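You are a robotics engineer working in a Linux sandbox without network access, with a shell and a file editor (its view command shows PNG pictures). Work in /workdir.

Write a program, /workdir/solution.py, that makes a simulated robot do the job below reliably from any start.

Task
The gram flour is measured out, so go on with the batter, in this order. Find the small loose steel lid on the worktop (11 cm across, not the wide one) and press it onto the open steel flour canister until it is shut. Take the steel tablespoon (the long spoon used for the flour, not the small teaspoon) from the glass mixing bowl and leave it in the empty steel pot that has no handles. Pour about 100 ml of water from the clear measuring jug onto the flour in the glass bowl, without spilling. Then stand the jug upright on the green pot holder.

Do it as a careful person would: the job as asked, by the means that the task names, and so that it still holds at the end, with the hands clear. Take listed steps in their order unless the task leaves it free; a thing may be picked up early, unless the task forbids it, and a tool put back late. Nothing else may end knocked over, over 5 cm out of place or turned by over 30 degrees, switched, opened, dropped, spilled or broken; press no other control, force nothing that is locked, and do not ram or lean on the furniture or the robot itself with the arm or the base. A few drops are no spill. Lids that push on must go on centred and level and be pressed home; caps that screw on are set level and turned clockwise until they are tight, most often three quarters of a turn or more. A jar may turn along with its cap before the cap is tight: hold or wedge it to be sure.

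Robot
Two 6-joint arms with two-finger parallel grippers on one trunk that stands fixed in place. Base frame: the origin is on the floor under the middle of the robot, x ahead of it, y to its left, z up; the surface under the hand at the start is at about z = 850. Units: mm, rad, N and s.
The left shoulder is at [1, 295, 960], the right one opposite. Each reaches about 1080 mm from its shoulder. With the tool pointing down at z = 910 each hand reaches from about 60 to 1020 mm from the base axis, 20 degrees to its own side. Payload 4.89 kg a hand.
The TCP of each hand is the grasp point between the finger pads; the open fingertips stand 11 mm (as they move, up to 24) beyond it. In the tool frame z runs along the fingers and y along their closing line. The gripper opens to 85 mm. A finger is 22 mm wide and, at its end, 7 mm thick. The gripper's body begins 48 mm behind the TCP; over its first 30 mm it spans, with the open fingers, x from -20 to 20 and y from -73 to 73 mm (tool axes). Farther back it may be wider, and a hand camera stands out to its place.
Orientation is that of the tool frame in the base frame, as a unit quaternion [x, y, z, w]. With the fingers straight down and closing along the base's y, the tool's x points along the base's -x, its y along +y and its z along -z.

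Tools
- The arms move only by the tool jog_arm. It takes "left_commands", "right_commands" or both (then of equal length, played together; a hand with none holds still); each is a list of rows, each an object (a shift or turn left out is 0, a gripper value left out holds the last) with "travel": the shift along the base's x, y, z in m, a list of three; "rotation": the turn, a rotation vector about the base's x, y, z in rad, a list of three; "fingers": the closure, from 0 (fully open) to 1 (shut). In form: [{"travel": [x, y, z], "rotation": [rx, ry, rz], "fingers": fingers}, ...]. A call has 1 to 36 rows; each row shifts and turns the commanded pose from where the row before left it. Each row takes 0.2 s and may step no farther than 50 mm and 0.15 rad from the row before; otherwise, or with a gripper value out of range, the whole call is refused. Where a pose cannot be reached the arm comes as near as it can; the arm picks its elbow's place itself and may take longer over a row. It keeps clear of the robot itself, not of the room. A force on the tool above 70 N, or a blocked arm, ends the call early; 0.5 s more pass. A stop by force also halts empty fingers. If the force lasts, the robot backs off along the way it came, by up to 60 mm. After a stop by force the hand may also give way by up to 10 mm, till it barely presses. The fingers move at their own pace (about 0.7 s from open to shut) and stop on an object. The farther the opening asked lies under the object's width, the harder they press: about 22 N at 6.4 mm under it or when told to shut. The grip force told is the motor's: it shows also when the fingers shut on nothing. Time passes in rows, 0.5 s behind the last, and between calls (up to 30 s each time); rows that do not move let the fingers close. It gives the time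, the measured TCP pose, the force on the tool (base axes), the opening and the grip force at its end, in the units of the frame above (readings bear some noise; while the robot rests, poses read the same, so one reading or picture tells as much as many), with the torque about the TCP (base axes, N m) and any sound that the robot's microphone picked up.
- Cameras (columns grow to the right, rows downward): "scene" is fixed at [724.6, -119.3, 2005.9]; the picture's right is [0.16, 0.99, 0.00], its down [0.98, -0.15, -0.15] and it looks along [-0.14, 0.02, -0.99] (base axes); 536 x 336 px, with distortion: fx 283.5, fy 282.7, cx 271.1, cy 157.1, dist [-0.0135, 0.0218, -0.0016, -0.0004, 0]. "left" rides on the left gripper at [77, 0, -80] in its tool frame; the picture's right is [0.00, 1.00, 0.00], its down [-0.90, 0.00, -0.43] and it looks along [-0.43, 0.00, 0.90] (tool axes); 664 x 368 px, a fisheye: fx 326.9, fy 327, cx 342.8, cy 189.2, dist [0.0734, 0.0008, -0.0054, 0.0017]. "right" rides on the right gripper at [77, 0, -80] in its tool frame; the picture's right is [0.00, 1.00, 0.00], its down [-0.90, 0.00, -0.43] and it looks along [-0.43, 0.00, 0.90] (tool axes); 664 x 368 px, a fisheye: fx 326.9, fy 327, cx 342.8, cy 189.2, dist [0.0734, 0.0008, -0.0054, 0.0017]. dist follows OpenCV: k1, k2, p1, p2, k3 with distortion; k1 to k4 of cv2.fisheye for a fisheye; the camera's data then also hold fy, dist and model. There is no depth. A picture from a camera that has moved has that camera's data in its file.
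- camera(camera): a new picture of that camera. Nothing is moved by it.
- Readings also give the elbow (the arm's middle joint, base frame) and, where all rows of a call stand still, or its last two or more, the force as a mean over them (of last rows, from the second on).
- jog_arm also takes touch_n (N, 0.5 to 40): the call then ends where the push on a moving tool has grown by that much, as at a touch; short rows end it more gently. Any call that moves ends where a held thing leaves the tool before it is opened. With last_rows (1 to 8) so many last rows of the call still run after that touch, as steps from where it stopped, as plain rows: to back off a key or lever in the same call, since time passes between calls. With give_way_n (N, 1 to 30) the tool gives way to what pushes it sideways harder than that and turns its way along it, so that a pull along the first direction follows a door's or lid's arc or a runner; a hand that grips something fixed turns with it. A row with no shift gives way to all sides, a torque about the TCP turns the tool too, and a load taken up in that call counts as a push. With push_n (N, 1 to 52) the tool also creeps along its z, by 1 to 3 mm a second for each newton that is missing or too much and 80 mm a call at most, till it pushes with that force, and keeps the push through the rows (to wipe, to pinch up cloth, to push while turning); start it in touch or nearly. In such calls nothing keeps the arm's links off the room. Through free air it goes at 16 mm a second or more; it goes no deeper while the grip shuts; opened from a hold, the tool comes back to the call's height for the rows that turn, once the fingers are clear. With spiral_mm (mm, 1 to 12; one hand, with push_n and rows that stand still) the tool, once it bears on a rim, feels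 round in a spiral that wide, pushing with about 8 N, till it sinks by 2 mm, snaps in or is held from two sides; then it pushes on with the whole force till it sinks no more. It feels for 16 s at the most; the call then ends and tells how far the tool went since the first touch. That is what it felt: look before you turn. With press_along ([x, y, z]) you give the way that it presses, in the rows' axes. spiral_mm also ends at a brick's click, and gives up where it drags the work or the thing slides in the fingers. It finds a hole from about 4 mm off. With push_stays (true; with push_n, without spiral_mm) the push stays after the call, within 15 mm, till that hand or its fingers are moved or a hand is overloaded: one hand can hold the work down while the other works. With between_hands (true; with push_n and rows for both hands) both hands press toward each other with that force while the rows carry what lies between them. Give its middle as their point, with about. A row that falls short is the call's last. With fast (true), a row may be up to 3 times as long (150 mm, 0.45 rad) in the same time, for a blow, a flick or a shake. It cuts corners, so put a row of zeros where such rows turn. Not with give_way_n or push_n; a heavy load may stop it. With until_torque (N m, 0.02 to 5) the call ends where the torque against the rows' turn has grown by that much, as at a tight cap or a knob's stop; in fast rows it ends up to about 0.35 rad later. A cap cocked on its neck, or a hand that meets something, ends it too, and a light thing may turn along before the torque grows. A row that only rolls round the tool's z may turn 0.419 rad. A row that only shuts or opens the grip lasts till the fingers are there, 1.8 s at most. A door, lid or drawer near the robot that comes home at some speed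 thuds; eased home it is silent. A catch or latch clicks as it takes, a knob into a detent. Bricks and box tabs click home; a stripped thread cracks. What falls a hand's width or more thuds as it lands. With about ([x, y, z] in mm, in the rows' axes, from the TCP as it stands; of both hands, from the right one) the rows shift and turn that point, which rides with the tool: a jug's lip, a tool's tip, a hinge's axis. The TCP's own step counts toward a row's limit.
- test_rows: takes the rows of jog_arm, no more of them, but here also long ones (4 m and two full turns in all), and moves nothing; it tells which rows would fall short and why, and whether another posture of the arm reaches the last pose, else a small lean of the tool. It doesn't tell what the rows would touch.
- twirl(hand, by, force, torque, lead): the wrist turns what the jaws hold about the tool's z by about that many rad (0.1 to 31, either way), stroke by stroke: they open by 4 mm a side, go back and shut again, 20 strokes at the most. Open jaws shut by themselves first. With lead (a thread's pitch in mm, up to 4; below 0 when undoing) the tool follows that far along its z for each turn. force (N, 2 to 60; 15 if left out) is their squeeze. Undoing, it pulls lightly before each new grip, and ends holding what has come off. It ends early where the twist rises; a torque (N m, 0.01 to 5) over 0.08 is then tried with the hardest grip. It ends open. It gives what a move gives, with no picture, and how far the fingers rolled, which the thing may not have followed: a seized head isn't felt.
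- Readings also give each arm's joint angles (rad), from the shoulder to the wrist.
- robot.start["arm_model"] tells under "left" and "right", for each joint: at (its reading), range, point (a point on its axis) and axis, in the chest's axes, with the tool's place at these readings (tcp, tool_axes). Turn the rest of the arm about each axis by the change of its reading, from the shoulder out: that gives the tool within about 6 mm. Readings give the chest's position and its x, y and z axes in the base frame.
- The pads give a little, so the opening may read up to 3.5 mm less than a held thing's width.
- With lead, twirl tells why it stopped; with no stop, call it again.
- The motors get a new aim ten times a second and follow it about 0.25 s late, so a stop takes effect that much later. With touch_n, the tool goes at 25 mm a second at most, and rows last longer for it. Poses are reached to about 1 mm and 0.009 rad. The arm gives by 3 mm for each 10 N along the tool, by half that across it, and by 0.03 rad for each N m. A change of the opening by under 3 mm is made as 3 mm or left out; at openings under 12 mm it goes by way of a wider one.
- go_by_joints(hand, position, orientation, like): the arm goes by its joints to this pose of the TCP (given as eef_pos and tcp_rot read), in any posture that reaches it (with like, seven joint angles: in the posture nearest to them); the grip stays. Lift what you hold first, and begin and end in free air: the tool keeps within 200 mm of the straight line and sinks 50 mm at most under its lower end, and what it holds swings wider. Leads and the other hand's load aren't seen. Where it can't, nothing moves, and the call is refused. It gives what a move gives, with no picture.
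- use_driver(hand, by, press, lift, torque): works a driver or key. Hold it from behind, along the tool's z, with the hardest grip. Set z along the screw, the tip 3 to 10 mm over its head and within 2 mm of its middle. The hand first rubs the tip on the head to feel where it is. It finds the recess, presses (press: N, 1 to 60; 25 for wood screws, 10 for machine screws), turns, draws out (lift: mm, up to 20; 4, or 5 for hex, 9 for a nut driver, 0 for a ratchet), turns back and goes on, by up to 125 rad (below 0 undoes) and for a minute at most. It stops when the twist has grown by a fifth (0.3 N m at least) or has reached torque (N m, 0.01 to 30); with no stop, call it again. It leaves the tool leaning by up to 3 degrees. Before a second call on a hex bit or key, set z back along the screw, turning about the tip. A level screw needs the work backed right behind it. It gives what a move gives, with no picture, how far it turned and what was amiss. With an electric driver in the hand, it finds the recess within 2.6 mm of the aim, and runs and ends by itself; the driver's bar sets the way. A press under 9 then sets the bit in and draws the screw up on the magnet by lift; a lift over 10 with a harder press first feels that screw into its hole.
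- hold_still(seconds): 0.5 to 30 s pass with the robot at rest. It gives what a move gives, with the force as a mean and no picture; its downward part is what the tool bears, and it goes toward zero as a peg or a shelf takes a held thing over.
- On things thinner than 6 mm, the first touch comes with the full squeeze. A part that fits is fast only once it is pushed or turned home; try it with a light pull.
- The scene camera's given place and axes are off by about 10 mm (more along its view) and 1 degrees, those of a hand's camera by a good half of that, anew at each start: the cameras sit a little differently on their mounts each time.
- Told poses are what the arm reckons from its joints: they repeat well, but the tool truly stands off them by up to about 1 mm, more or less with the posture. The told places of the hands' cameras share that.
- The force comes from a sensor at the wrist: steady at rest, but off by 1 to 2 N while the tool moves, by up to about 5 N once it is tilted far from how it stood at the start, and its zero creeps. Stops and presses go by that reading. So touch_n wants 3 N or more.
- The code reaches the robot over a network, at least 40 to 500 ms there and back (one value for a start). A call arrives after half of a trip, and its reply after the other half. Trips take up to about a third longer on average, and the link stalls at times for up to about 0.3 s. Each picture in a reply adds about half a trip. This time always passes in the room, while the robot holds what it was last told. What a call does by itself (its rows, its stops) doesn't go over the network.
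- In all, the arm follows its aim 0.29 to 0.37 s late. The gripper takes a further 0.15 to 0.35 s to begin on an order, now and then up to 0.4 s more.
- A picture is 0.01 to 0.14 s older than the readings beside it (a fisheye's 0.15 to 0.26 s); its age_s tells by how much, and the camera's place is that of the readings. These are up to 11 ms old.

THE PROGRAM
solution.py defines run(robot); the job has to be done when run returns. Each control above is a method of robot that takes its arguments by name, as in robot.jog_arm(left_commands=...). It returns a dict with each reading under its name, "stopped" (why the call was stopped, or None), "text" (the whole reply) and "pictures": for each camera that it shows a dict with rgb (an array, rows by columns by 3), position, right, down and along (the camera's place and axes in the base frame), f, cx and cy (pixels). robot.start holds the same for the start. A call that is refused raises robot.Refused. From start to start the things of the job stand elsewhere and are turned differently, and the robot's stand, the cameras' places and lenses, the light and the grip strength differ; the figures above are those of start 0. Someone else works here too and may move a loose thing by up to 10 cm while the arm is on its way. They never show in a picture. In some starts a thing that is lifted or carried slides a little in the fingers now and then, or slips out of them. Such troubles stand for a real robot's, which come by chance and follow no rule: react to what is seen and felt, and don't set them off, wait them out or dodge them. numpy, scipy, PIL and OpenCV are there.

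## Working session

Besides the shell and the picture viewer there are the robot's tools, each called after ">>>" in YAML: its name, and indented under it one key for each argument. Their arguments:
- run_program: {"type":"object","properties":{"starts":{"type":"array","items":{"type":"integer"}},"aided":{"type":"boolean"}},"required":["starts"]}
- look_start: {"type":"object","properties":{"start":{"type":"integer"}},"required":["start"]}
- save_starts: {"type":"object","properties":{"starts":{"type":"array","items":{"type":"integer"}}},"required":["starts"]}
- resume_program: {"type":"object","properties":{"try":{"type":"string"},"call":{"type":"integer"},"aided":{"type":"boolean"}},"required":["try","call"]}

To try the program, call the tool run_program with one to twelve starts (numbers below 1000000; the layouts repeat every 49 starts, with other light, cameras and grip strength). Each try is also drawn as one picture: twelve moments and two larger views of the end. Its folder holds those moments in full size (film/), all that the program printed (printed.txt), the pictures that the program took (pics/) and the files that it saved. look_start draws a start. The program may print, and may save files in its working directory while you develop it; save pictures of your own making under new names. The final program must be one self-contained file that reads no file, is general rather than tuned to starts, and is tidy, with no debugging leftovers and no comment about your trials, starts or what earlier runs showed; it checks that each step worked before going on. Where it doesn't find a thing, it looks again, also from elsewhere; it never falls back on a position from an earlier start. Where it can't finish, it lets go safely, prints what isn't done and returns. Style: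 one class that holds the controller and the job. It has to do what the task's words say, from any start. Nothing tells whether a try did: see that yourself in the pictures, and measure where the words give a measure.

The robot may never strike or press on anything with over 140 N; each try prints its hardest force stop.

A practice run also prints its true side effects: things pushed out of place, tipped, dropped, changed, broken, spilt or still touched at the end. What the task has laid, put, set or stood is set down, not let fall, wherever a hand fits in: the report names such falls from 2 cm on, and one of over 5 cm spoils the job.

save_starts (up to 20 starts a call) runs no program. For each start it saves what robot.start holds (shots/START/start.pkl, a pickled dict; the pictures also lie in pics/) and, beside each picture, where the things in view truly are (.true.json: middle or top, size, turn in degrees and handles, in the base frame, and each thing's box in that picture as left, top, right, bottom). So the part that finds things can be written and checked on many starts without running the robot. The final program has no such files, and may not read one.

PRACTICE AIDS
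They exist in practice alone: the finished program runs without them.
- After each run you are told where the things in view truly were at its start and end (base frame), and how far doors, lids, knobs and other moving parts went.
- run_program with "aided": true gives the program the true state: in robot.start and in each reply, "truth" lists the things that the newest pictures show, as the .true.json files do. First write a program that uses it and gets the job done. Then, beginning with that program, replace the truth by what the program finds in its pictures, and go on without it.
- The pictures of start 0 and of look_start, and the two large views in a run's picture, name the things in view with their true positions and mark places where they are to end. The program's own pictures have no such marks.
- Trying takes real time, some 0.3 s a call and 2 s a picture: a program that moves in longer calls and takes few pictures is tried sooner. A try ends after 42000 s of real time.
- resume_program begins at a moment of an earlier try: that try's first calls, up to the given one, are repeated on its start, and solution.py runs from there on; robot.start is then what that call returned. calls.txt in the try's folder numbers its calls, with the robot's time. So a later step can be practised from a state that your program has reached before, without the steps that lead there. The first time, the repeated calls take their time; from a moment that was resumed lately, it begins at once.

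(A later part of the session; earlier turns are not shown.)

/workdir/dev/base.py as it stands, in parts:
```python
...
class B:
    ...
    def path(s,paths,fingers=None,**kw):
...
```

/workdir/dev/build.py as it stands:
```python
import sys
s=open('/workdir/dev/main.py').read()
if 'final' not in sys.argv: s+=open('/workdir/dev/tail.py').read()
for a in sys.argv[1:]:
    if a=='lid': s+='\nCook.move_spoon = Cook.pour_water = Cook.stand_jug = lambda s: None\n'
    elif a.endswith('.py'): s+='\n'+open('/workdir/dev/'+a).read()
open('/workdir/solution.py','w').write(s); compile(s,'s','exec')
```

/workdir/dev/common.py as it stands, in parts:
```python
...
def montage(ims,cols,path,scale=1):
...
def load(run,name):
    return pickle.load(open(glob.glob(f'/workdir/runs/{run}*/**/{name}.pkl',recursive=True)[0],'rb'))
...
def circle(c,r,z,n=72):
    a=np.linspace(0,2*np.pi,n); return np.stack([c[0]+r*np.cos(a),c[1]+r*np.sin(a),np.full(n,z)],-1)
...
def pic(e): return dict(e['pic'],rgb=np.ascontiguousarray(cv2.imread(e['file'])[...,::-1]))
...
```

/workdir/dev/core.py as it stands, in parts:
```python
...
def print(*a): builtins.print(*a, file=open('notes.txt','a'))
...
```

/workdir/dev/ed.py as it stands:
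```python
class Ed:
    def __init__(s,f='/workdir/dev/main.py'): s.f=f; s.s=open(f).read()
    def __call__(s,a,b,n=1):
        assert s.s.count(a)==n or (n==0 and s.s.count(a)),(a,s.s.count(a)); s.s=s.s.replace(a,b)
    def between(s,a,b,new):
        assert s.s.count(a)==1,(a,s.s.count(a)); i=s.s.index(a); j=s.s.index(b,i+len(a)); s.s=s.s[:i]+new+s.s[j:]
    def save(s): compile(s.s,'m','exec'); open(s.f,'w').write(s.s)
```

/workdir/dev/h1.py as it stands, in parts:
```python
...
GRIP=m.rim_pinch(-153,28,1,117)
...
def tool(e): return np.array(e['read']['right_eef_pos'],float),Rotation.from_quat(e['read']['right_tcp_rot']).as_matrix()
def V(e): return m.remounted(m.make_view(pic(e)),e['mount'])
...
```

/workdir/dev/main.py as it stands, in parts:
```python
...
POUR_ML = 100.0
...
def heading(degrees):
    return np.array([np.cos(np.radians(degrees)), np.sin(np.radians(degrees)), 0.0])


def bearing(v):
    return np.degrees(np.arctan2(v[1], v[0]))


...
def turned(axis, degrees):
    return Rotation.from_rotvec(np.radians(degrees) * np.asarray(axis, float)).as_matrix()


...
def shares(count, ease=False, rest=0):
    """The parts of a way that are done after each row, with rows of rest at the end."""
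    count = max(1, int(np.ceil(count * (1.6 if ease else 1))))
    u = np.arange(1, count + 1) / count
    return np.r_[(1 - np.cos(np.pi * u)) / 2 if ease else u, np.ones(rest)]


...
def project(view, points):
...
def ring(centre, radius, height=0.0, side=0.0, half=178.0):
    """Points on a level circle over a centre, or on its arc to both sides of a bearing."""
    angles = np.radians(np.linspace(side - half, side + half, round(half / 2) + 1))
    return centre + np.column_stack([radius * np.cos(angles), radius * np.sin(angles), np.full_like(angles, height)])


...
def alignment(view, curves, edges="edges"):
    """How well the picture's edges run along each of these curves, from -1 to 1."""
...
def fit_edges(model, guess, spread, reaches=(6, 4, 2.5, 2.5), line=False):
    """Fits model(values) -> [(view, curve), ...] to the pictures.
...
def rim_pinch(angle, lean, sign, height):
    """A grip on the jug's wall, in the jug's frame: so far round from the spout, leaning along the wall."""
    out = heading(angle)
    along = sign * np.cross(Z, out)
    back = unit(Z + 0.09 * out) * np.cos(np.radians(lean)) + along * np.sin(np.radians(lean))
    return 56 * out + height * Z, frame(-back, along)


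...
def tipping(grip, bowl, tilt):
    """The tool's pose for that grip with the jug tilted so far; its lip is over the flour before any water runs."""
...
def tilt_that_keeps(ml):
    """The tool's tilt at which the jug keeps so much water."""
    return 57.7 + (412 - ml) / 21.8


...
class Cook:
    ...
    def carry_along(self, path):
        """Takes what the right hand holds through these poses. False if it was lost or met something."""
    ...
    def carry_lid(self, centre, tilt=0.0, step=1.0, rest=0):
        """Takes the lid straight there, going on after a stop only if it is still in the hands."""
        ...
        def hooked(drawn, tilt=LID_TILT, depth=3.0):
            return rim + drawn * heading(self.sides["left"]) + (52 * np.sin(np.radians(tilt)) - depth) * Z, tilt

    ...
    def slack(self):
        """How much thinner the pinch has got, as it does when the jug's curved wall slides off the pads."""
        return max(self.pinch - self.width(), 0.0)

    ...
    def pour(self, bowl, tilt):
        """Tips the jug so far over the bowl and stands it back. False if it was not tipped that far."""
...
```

```bash
cd /workdir/dev; cat common.py; cat > h2.py <<'E'
from h1 import *
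D=pickle.load(open('/tmp/D.pkl','rb'))
for i,d in sorted(enumerate(D),key=lambda t:-t[1]['extra'])[:16]: print(i,d['run'],'extra %.1f slack %.1f dz %.0f late %s'%(d['extra'],d['slack'],d['dz'],d['late']))
S=sorted(D,key=lambda d:-d['extra'])
sel=[S[0],S[2],S[40],S[50]]
ims=[np.ascontiguousarray(pic(d['e'])['rgb']) for d in sel]
M=np.vstack([np.hstack(ims[:2]),np.hstack(ims[2:])])
cv2.imwrite('/tmp/a.png',cv2.resize(M,None,fx=1.3,fy=1.3,interpolation=cv2.INTER_CUBIC)[...,::-1])
E
python3 h2.py
```

```text
import json,glob,pickle,numpy as np,cv2
def truth(s):
    T={}
    for c in ['scene','left','right']:
        for t in json.load(open(f'/workdir/shots/{s}/pics/000_{c}.true.json'))['things']: T[t['name']]=t
    return T
def start(s): return pickle.load(open(f'/workdir/shots/{s}/start.pkl','rb'))
def montage(ims,cols,path,scale=1):
    h=max(i.shape[0] for i in ims); w=max(i.shape[1] for i in ims)
    rows=(len(ims)+cols-1)//cols
    M=np.zeros((rows*h,cols*w,3),np.uint8)
    for k,i in enumerate(ims):
        if i.ndim==2: i=np.dstack([i]*3)
        M[k//cols*h:k//cols*h+i.shape[0],k%cols*w:k%cols*w+i.shape[1]]=i
    if scale!=1: M=cv2.resize(M,None,fx=scale,fy=scale,interpolation=cv2.INTER_CUBIC)
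    cv2.imwrite(path,M[...,::-1])
def load(run,name):
    return pickle.load(open(glob.glob(f'/workdir/runs/{run}*/**/{name}.pkl',recursive=True)[0],'rb'))
from scipy.spatial.transform import Rotation as Rot
np.set_printoptions(precision=2, suppress=True, linewidth=160)
def project(p,P):
    P=np.asarray(P,float); d=P-p['position']
    x,y,z=d@p['right'],d@p['down'],d@p['along']; k=p['dist']
    if p['model']=='fisheye':
        r=np.hypot(x,y)+1e-9; t=np.arctan2(r,z); t2=t*t
        s=t*(1+t2*(k[0]+t2*(k[1]+t2*(k[2]+t2*k[3]))))/r
        u,v=x*s,y*s
    else:
        x,y=x/z,y/z; r2=x*x+y*y; s=1+r2*(k[0]+r2*(k[1]+r2*k[4]))
        u=x*s+2*k[2]*x*y+k[3]*(r2+2*x*x); v=y*s+k[2]*(r2+2*y*y)+2*k[3]*x*y
    return np.stack([p['f']*u+p['cx'],p['fy']*v+p['cy']],-1)
def ray(p,uv):
    uv=np.asarray(uv,float).reshape(-1,1,2); K=np.array([[p['f'],0,p['cx']],[0,p['fy'],p['cy']],[0,0,1]])
    if p['model']=='fisheye': n=cv2.fisheye.undistortPoints(uv,K,np.array(p['dist'],float))
    else: n=cv2.undistortPoints(uv,K,np.array(p['dist'],float))
    n=n.reshape(-1,2); d=n[:,:1]*p['right']+n[:,1:]*p['down']+p['along']
    return d/np.linalg.norm(d,axis=1,keepdims=True)
def onplane(p,uv,z):
    d=ray(p,uv); return p['position']+d*((z-p['position'][2])/d[:,2:])
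def tri(obs):
    A=np.zeros((3,3)); b=np.zeros(3)
    for p,uv in obs:
        d=ray(p,uv)[0]; M=np.eye(3)-np.outer(d,d); A+=M; b+=M@p['position']
    return np.linalg.solve(A,b)
def ortho(p,c,half,z,res=0.5):
    g=np.arange(-half,half,res)+res/2
    X,Y=np.meshgrid(c[0]+g,c[1]+g,indexing='ij')
    uv=project(p,np.stack([X,Y,np.full_like(X,z)],-1)).astype(np.float32)
    return cv2.remap(p['rgb'],uv[...,0],uv[...,1],cv2.INTER_CUBIC)
def circle(c,r,z,n=72):
    a=np.linspace(0,2*np.pi,n); return np.stack([c[0]+r*np.cos(a),c[1]+r*np.sin(a),np.full(n,z)],-1)
def big(p,k=2,gamma=1):
    im=cv2.resize(p['rgb'],None,fx=k,fy=k,interpolation=cv2.INTER_CUBIC)
    return np.ascontiguousarray((255*(im/255.)**gamma).astype(np.uint8))
def dots(im,p,P,k=2,col=(0,255,0)):
    for u,v in project(p,np.reshape(P,(-1,3))): cv2.circle(im,(int(((u+.5)*k-.5)*16),int(((v+.5)*k-.5)*16)),14,col,-1,cv2.LINE_AA,4)
def log(run):
    d=sorted(glob.glob(f'/workdir/runs/{run}'))[0]; L=pickle.load(open(d+'/log.pkl','rb'))
    fs=[f for f in sorted(glob.glob(d+'/pics/*.png'),key=lambda f:int(f.split('/')[-1].split('_')[0])) if not f.split('/')[-1].startswith('000_')]
    assert len(fs)==len(L),(len(fs),len(L))
    for e,f in zip(L,fs): e['file']=f; e['run']=d.split('/')[-1]
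    return L
def pic(e): return dict(e['pic'],rgb=np.ascontiguousarray(cv2.imread(e['file'])[...,::-1]))
import os
def runs(pat='0*'): return [d.split('/')[-1] for d in sorted(glob.glob('/workdir/runs/'+pat)) if os.path.exists(d+'/log.pkl')]
N = dict(lid='gram flour canister lid', can='gram flour canister', pot='small steel pot', bowl='glass mixing bowl', spoon='steel tablespoon', jug='measuring jug', holder='pot holder')
50 041_start501 extra 2.4 slack 1.2 dz 6 late False
14 033_start65 extra 1.9 slack 0.6 dz 9 late False
12 033_start53 extra 1.7 slack 1.2 dz 6 late False
3 030_start30 extra 1.7 slack 1.3 dz 11 late False
55 041_start506 extra 1.6 slack 0.8 dz 2 late False
22 038_start156 extra 1.5 slack 0.8 dz 5 late False
68 043_start558 extra 1.5 slack 0.5 dz 1 late False
71 043_start562 extra 1.4 slack 0.7 dz 2 late False
38 040_start422 extra 1.4 slack 1.3 dz 8 late True
59 043_start506 extra 1.0 slack 0.0 dz 2 late False
54 041_start506 extra 1.0 slack 0.8 dz 4 late False
67 043_start558 extra 0.9 slack 1.0 dz 6 late False
25 038_start327 extra 0.8 slack 0.3 dz 2 late False
5 030_start36 extra 0.7 slack 0.8 dz 13 late False
45 040_start5 extra 0.7 slack 0.2 dz 2 late False
6 030_start37 extra 0.7 slack 1.0 dz 2 late True
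```

View /tmp/a.png

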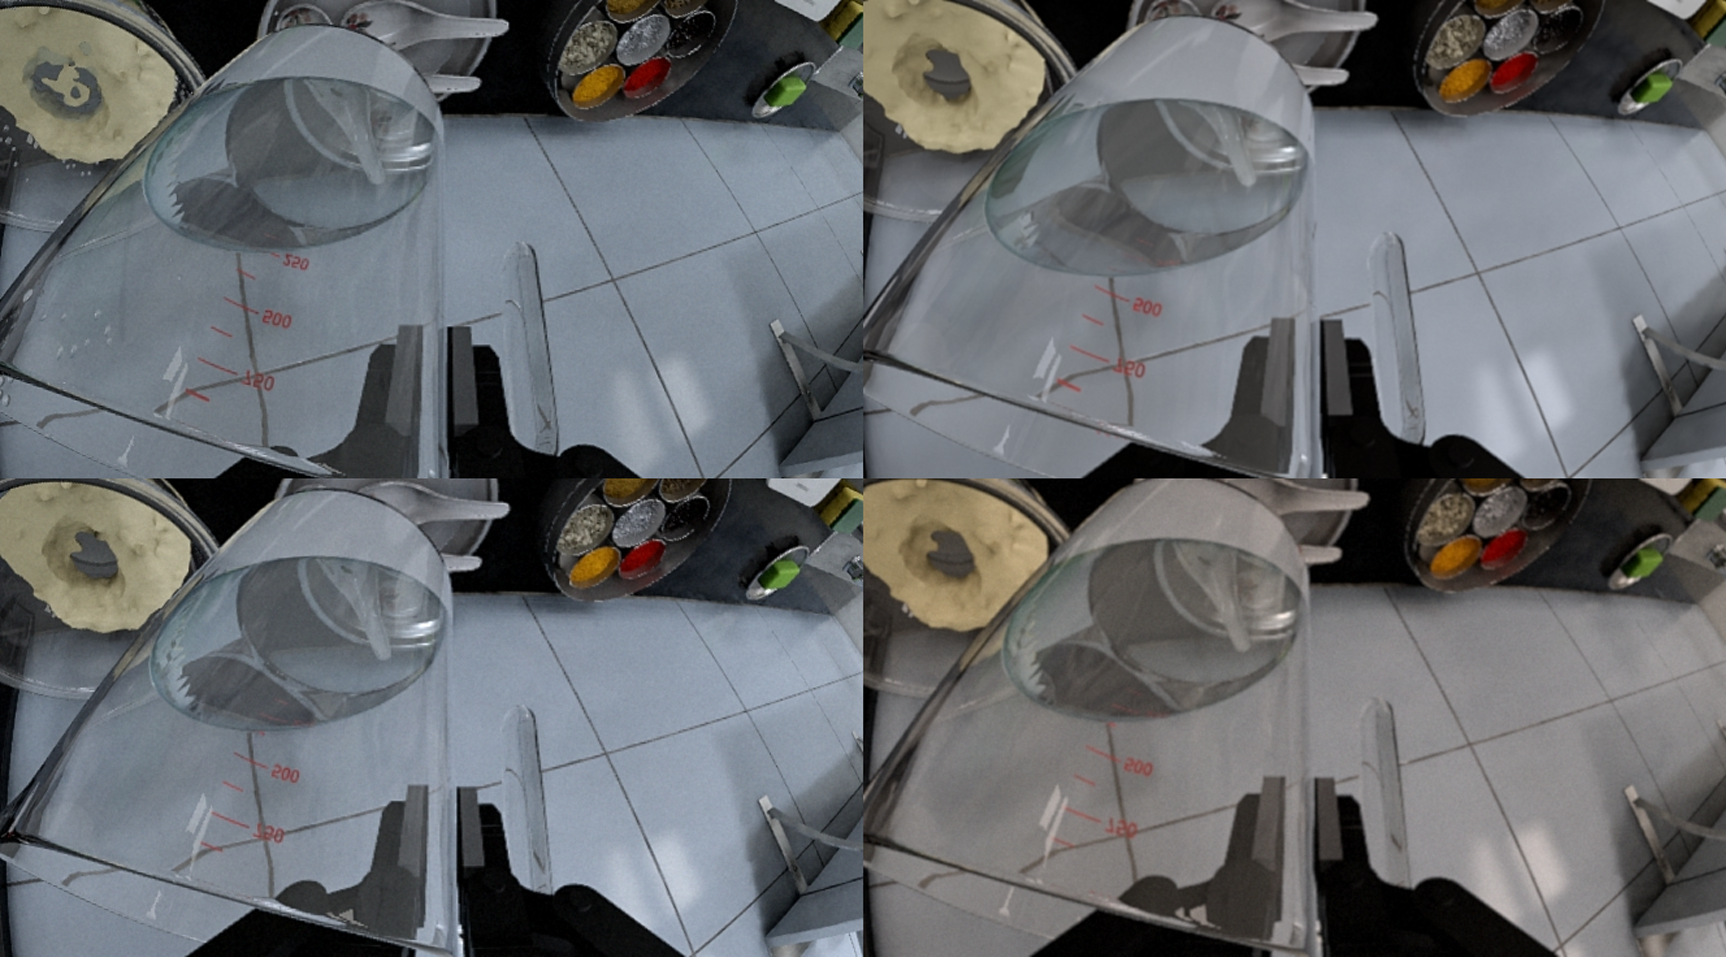

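```bash
cd /workdir/dev; cat > h3.py <<'E'
from h1 import *
from multiprocessing import Pool
D=pickle.load(open('/tmp/D.pkl','rb'))
def pose_of(e,x):
    p,R=tool(e); Q=R@GRIP[1].T; T=Q@m.turned(x[3:6],1)
    return p+Q@x[:3]-T@GRIP[0],T
def curves(e,v,x):
    foot,T=pose_of(e,x); c=(v['position']-foot)@T
    side=m.bearing(c); r=lambda h:49.5+0.0667*h
    half=np.degrees(np.arccos(min(r(c[2])/np.hypot(*c[:2]),0.99)))
    out=[m.ring(np.zeros(3),49.5,0,side,half-4),m.ring(np.zeros(3),59.2,145.5,side+5,40)]
    for s in (-1,1):
        w=m.heading(side+s*half); out.append(np.linspace(r(4)*w+4*m.Z,r(125)*w+125*m.Z,40))
    return [foot+k@T.T for k in out]
def fit(d):
    e=d['e']; v=V(e); best=[]
    for s in np.arange(-4,40,2.):
        x=np.r_[s*GRIP[1][:,2],0,-2,0]
        best.append((sum(m.alignment(v,k) for k in curves(e,v,x)),s))
    res=[]
    for _,s in sorted(best)[::-1][:3]:
        x=np.r_[s*GRIP[1][:,2],0,-2,0]
        res.append(m.fit_edges(lambda x:[(v,k) for k in curves(e,v,x)],x,(3,3,3,2,2,1),(10,6,4,2.5,2.5)))
    return max(res,key=lambda r:r[1])
if __name__=='__main__':
    F=Pool(8).map(fit,D); pickle.dump(F,open('/tmp/F.pkl','wb'))
    order=np.argsort([-d['extra'] for d in D]); ims=[]
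    for i in order:
        d=D[i]; x,q=F[i]; print(i,d['run'],'extra %+.1f sl %.1f dz %2.0f'%(d['extra'],d['slack'],d['dz']),np.round(x,1),'%.2f'%q,'late'*d['late'])
    for i in order[[0,2,40,50]]:
        e=D[i]['e']; v=V(e); im=big(pic(e),1.3,0.8)
        for k in curves(e,v,F[i][0]):
            for u,w in m.project(v,k): cv2.circle(im,(int(((u+.5)*1.3-.5)*16),int(((w+.5)*1.3-.5)*16)),14,(0,255,0),-1,cv2.LINE_AA,4)
        ims.append(im[:,:640])
    montage(ims,2,'/tmp/a.png')
E
python3 h3.py | awk 'NR<=30 || NR%3==0'
```

```text
multiprocessing.pool.RemoteTraceback: 
"""
Traceback (most recent call last):
  File "/workdir/dev/h3.py", line 19, in fit
    best.append((sum(m.alignment(v,k) for k in curves(e,v,x)),s))
                 ~~~^^^^^^^^^^^^^^^^^^^^^^^^^^^^^^^^^^^^^^^^^
  File "/workdir/dev/h3.py", line 19, in <genexpr>
    best.append((sum(m.alignment(v,k) for k in curves(e,v,x)),s))
                     ~~~~~~~~~~~^^^^^
  File "/workdir/dev/main.py", line 282, in alignment
    grain = pick(view[edges], pixels)
  File "/workdir/dev/main.py", line 225, in pick
    return np.concatenate([cv2.remap(image, pixels[first:first + 30000].astype(np.float32), None, cv2.INTER_LINEAR,
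                           ~~~~~~~~~^^^^^^^^^^^^^^^^^^^^^^^^^^^^^^^^^^^^^^^^^^^^^^^^^^^^^^^^^^^^^^^^^^^^^^^^^^^^^^^
cv2.error: OpenCV(4.12.0) /io/opencv/modules/imgproc/src/imgwarp.cpp:1821: error: (-215:Assertion failed) ((map1.type() == CV_32FC2 || map1.type() == CV_16SC2) && map2.empty()) || (map1.type() == CV_32FC1 && map2.type() == CV_32FC1) in function 'remap'

"""

The above exception was the direct cause of the following exception:

Traceback (most recent call last):
  File "/workdir/dev/h3.py", line 26, in <module>
    F=Pool(8).map(fit,D); pickle.dump(F,open('/tmp/F.pkl','wb'))
cv2.error: OpenCV(4.12.0) /io/opencv/modules/imgproc/src/imgwarp.cpp:1821: error: (-215:Assertion failed) ((map1.type() == CV_32FC2 || map1.type() == CV_16SC2) && map2.empty()) || (map1.type() == CV_32FC1 && map2.type() == CV_32FC1) in function 'remap'
```

View /tmp/a.png

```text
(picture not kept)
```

```bash
cd /workdir/dev; sed -i 's/sum(m.alignment(v,k) for k/sum(m.alignment(v,k[None])[0] for k/' h3.py; python3 h3.py | awk 'NR<=26 || NR%4==0'
```

```text
multiprocessing.pool.RemoteTraceback: 
"""
Traceback (most recent call last):
  File "/workdir/dev/h3.py", line 23, in fit
    res.append(m.fit_edges(lambda x:[(v,k) for k in curves(e,v,x)],x,(3,3,3,2,2,1),(10,6,4,2.5,2.5)))
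               ~~~~~~~~~~~^^^^^^^^^^^^^^^^^^^^^^^^^^^^^^^^^^^^^^^^^^^^^^^^^^^^^^^^^^^^^^^^^^^^^^^^^^
  File "/workdir/dev/main.py", line 325, in fit_edges
    values = least_squares(misfit, values, x_scale=spread, max_nfev=12).x
             ~~~~~~~~~~~~~^^^^^^^^^^^^^^^^^^^^^^^^^^^^^^^^^^^^^^^^^^^^^
  File "/workdir/dev/main.py", line 319, in misfit
    gap = gaps(x) * clear / (reach / 4)
          ~~~~^^^
  File "/workdir/dev/main.py", line 316, in gaps
    return ((np.concatenate([project(view, curve) for view, curve in model(x)]) - found) * normal).sum(1)
             ~~~~~~~~~~~~~~~~~~~~~~~~~~~~~~~~~~~~~~~~~~~~~~~~~~~~~~~~~~~~~~~~~~~^~~~~~~
ValueError: operands could not be broadcast together with shapes (130,2) (131,2) 
"""

The above exception was the direct cause of the following exception:

Traceback (most recent call last):
  File "/workdir/dev/h3.py", line 26, in <module>
    F=Pool(8).map(fit,D); pickle.dump(F,open('/tmp/F.pkl','wb'))
ValueError: operands could not be broadcast together with shapes (130,2) (131,2) 
```

```bash
cd /workdir/dev; python3 build.py final; sed -i 's/m.ring(np.zeros(3),49.5,0,side,half-4)/m.ring(np.zeros(3),49.5,0,side+180,80)/' h3.py; python3 h3.py 2>&1 | tail -72 | awk 'NR<=26 || NR%4==0'
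```

```text
50 041_start501 extra +2.4 sl 1.2 dz  6 [ -5.3   9.2 -25.7   2.9  -0.8  -0.6] 0.46 
14 033_start65 extra +1.9 sl 0.6 dz  9 [-2.7  1.7 -6.4  2.2 -0.8 -0.2] 0.47 
12 033_start53 extra +1.7 sl 1.2 dz  6 [-2.9  1.1 -8.6  2.5 -0.8 -0.4] 0.46 
3 030_start30 extra +1.7 sl 1.3 dz 11 [ -2.7   4.5 -10.8   1.5  -1.5  -0.1] 0.49 
55 041_start506 extra +1.6 sl 0.8 dz  2 [-2.1  3.4 -7.4  0.4 -2.2 -0.2] 0.57 
22 038_start156 extra +1.5 sl 0.8 dz  5 [-2.1  5.5 -7.2  1.7 -1.   0. ] 0.56 
68 043_start558 extra +1.5 sl 0.5 dz  1 [-1.9  4.  -5.5  0.8 -1.8  0.1] 0.57 
71 043_start562 extra +1.4 sl 0.7 dz  2 [-3.6  2.1 -6.8  1.5 -1.4 -0.2] 0.54 
38 040_start422 extra +1.4 sl 1.3 dz  8 [-1.   5.5 -7.8  1.3 -1.4  0.1] 0.55 late
59 043_start506 extra +1.0 sl 0.0 dz  2 [-0.1 -1.7 -1.3  1.1 -1.8 -0.4] 0.56 
54 041_start506 extra +1.0 sl 0.8 dz  4 [-1.9  4.2 -8.8  0.7 -1.9 -0.2] 0.55 
67 043_start558 extra +0.9 sl 1.0 dz  6 [-1.5  5.  -6.4  0.9 -1.5  0.1] 0.49 
25 038_start327 extra +0.8 sl 0.3 dz  2 [-0.8  0.6 -3.1  2.2 -0.5 -0.3] 0.55 
5 030_start36 extra +0.7 sl 0.8 dz 13 [-1.   2.7 -7.4  2.6 -0.6 -0.3] 0.61 
45 040_start5 extra +0.7 sl 0.2 dz  2 [-2.3  0.2 -5.7  1.6 -3.2 -0.2] 0.46 
6 030_start37 extra +0.7 sl 1.0 dz  2 [-0.6 -2.2 -1.3  1.7 -1.8 -0.4] 0.67 late
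19 033_start85 extra +0.6 sl 0.6 dz  3 [-2.   0.1 -4.1  3.3 -1.6 -0.3] 0.59 
62 043_start540 extra +0.5 sl 0.4 dz -0 [-0.  -2.5 -0.8  1.1 -1.4 -0.3] 0.60 late
20 033_start89 extra +0.5 sl 0.0 dz  5 [ 0.3 -0.9 -1.2  2.2 -1.7 -0.2] 0.57 late
27 038_start339 extra +0.5 sl 0.0 dz  0 [-0.7 -4.7 -0.7  2.5 -2.2 -0.6] 0.59 
44 040_start499 extra +0.5 sl 0.0 dz  0 [-2.3 -0.4 -4.1  1.  -3.4 -0.1] 0.47 
26 038_start327 extra +0.5 sl 0.0 dz -0 [ 0.6  1.4 -1.2  0.3 -0.6 -0.1] 0.57 
66 043_start547 extra +0.4 sl 0.0 dz  0 [-0.5 -2.9 -0.7  1.  -1.2 -0.5] 0.62 
49 041_start501 extra +0.4 sl 0.3 dz  3 [-1.4  0.5 -7.4  1.6 -1.5 -0.4] 0.56 
41 040_start457 extra +0.4 sl 0.0 dz  0 [-1.2 -2.5 -2.5  2.7 -2.4 -0.5] 0.53 
48 041_start500 extra +0.4 sl 0.0 dz  0 [ 0.2 -1.2 -2.5  1.5 -2.  -0.4] 0.57 
57 043_start502 extra +0.4 sl 0.0 dz  0 [-0.9 -1.4 -1.8  2.  -1.7 -0.3] 0.56 
34 038_start97 extra +0.3 sl 0.0 dz -0 [-1.7 -3.  -1.1  1.2 -1.3 -0.4] 0.67 
21 033_start97 extra +0.2 sl 0.0 dz  8 [-2.  -3.2 -1.5  2.5 -2.3 -0.5] 0.60 
64 043_start542 extra +0.2 sl 0.0 dz  0 [-0.9 -2.9 -1.3  2.8 -2.2 -0.4] 0.53 
39 040_start436 extra +0.1 sl 0.0 dz -0 [ 1.  -0.3 -0.9  1.3 -0.8 -0.2] 0.61 
8 030_start45 extra +0.0 sl 0.0 dz -0 [-1.7 -3.1 -2.2  1.5 -1.3 -0.4] 0.64 
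29 038_start364 extra -0.0 sl 0.0 dz  2 [-2.2 -0.4 -8.3  1.4 -1.9 -0.5] 0.54 
69 043_start559 extra -0.1 sl 0.0 dz  0 [-1.2 -0.8 -2.   1.6 -1.6 -0.2] 0.58 
28 038_start350 extra -0.1 sl 0.0 dz  0 [-0.4 -4.5  0.5  1.7 -1.4 -0.4] 0.57 
53 041_start505 extra -0.2 sl 0.0 dz -0 [-1.2 -1.4 -1.5  1.6 -2.1 -0.3] 0.67 
4 030_start32 extra -0.2 sl 0.0 dz  6 [-1.6 -1.7 -2.1  2.6 -2.2 -0.4] 0.58 
13 033_start58 extra -0.4 sl 0.0 dz  0 [-1.2 -1.  -2.4  1.2 -1.7 -0.2] 0.63 
```

```bash
cd /workdir/dev; cat > /tmp/e.py <<'E'
import sys; sys.path.insert(0,'/workdir/dev')
from ed import Ed
rep=Ed()
rep("return 57.7 + (412 - ml) / 21.8","return 57.6 + (412 - ml) / 21.8")
rep("if full - water > POUR_ML - 13:","if full - water > POUR_ML - 15:")
rep("""                if self.pour(bowl, tilt_that_keeps(full - POUR_ML - extra)):
                    meant = full - POUR_ML
""","""                keep = full - POUR_ML + (5 if full - water > POUR_ML / 2 else 0)  # too much can't be taken back
                if self.pour(bowl, tilt_that_keeps(keep - extra)):
                    meant = keep
""")
rep("tilt -= 0.45 + 1.5 * self.slack() if slid else 0","tilt -= 0.4 + 1.15 * self.slack() if slid else 0")
rep.save()
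E
grep -q "57.6 + (412" main.py || python3 /tmp/e.py; diff main_042.py main.py; cp main.py main_045.py; cat build.py; cat rep.sh; python3 build.py; awk 'length>120{print FILENAME": "FNR": "length}' main.py
```

```text
556c556
<     return 57.7 + (412 - ml) / 21.8
---
>     return 57.6 + (412 - ml) / 21.8
1200c1200
<                 if full - water > POUR_ML - 13:
---
>                 if full - water > POUR_ML - 15:
1209,1210c1209,1211
<                 if self.pour(bowl, tilt_that_keeps(full - POUR_ML - extra)):
<                     meant = full - POUR_ML
---
>                 keep = full - POUR_ML + (5 if full - water > POUR_ML / 2 else 0)  # too much can't be taken back
>                 if self.pour(bowl, tilt_that_keeps(keep - extra)):
>                     meant = keep
1235c1236
<             tilt -= 0.45 + 1.5 * self.slack() if slid else 0  # a jug that has slid may hang steeper by that much
---
>             tilt -= 0.4 + 1.15 * self.slack() if slid else 0  # a jug that has slid may hang steeper by that much
import sys
s=open('/workdir/dev/main.py').read()
if 'final' not in sys.argv: s+=open('/workdir/dev/tail.py').read()
for a in sys.argv[1:]:
    if a=='lid': s+='\nCook.move_spoon = Cook.pour_water = Cook.stand_jug = lambda s: None\n'
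    elif a.endswith('.py'): s+='\n'+open('/workdir/dev/'+a).read()
open('/workdir/solution.py','w').write(s); compile(s,'s','exec')
#!/bin/bash
# condensed report of a run
for d in $(ls -d /workdir/runs/$1_start* | sort -t t -k3 -n); do echo "== ${d##*/}: $(head -1 $d/printed.txt | cut -c1-120)"; grep -E "STOP|SHORT|MOVED|> (take_lid|hook_lid|seat_lid|take_spoon|lay_spoon|take_jug|pour) .*= (False|None)|= None|survey" $d/notes.txt | grep -vE "press_lid|shift_jug #|survey #0|MOVED gram" | sed -e 's/stopped in row//' -e 's/the held thing left the tool/LEFT/' | cut -c1-140 | head -${2:-12}; echo "   ml:" $(grep water_in $d/notes.txt | awk '{print int($5)}') "| tilt" $(grep "> pour " $d/notes.txt | sed 's/.*\] \([0-9.]*\)) = \(.\).*/\1\2/') "| jugs" $(grep -c "> shift_jug" $d/notes.txt); done
main.py: 519: 121
main.py: 577: 123
main.py: 951: 123
main.py: 1237: 124
```

```bash
cd /workdir/dev; cat > /tmp/e2.py <<'E'
import sys; sys.path.insert(0,'/workdir/dev')
from ed import Ed
rep=Ed()
rep("""    balls = np.array([(0, sign * y, z, r) for sign in (-1, 1) for y, z, r in ((56, -40, 20), (54, -70, 20), (42, 0, 12))]
                     + [(0, 0, -100, 43), (77, 0, -88, 30), (45, 0, -100, 28)])
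""","""    fingers = [(0, sign * y, z, r) for sign in (-1, 1) for y, z, r in ((56, -40, 20), (54, -70, 20), (42, 0, 12))]
    balls = np.array(fingers + [(0, 0, -100, 43), (77, 0, -88, 30), (45, 0, -100, 28)])  # they cover the gripper
""")
rep("""    grips = [rim_pinch(side * angle, 0, sign, 110) for angle in (65, 90, 115, 140) for side in (-1, 1) for sign in (-1, 1)]
""","""    grips = [rim_pinch(side * angle, 0, sign, 110)
             for angle in (65, 90, 115, 140) for side in (-1, 1) for sign in (-1, 1)]
""")
rep("""            if not self.carry_lid(*hooked(10 - tilt, tilt, 3.5 - tilt / 16), step=0.4, rest=1) or self.load() > free + 3.5:
""","""            drawn = self.carry_lid(*hooked(10 - tilt, tilt, 3.5 - tilt / 16), step=0.4, rest=1)
            if not drawn or self.load() > free + 3.5:
""")
rep("""            tipped = self.carry_along([tipping(grip, bowl, 48 + u * (tilt - 48)) for u in shares(2 * (tilt - 48), rest=15)])
""","""            parts = shares(2 * (tilt - 48), rest=15)
            tipped = self.carry_along([tipping(grip, bowl, 48 + u * (tilt - 48)) for u in parts])
""")
rep.save()
E
grep -q "they cover the gripper" main.py || python3 /tmp/e2.py; awk 'length>120{print FILENAME": "FNR": "length}' main.py; cp main.py main_045.py; python3 build.py; wc -l ../solution.py; ls ../runs | tail -2
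```

```text
1333 ../solution.py
044_start558
044_start562
```

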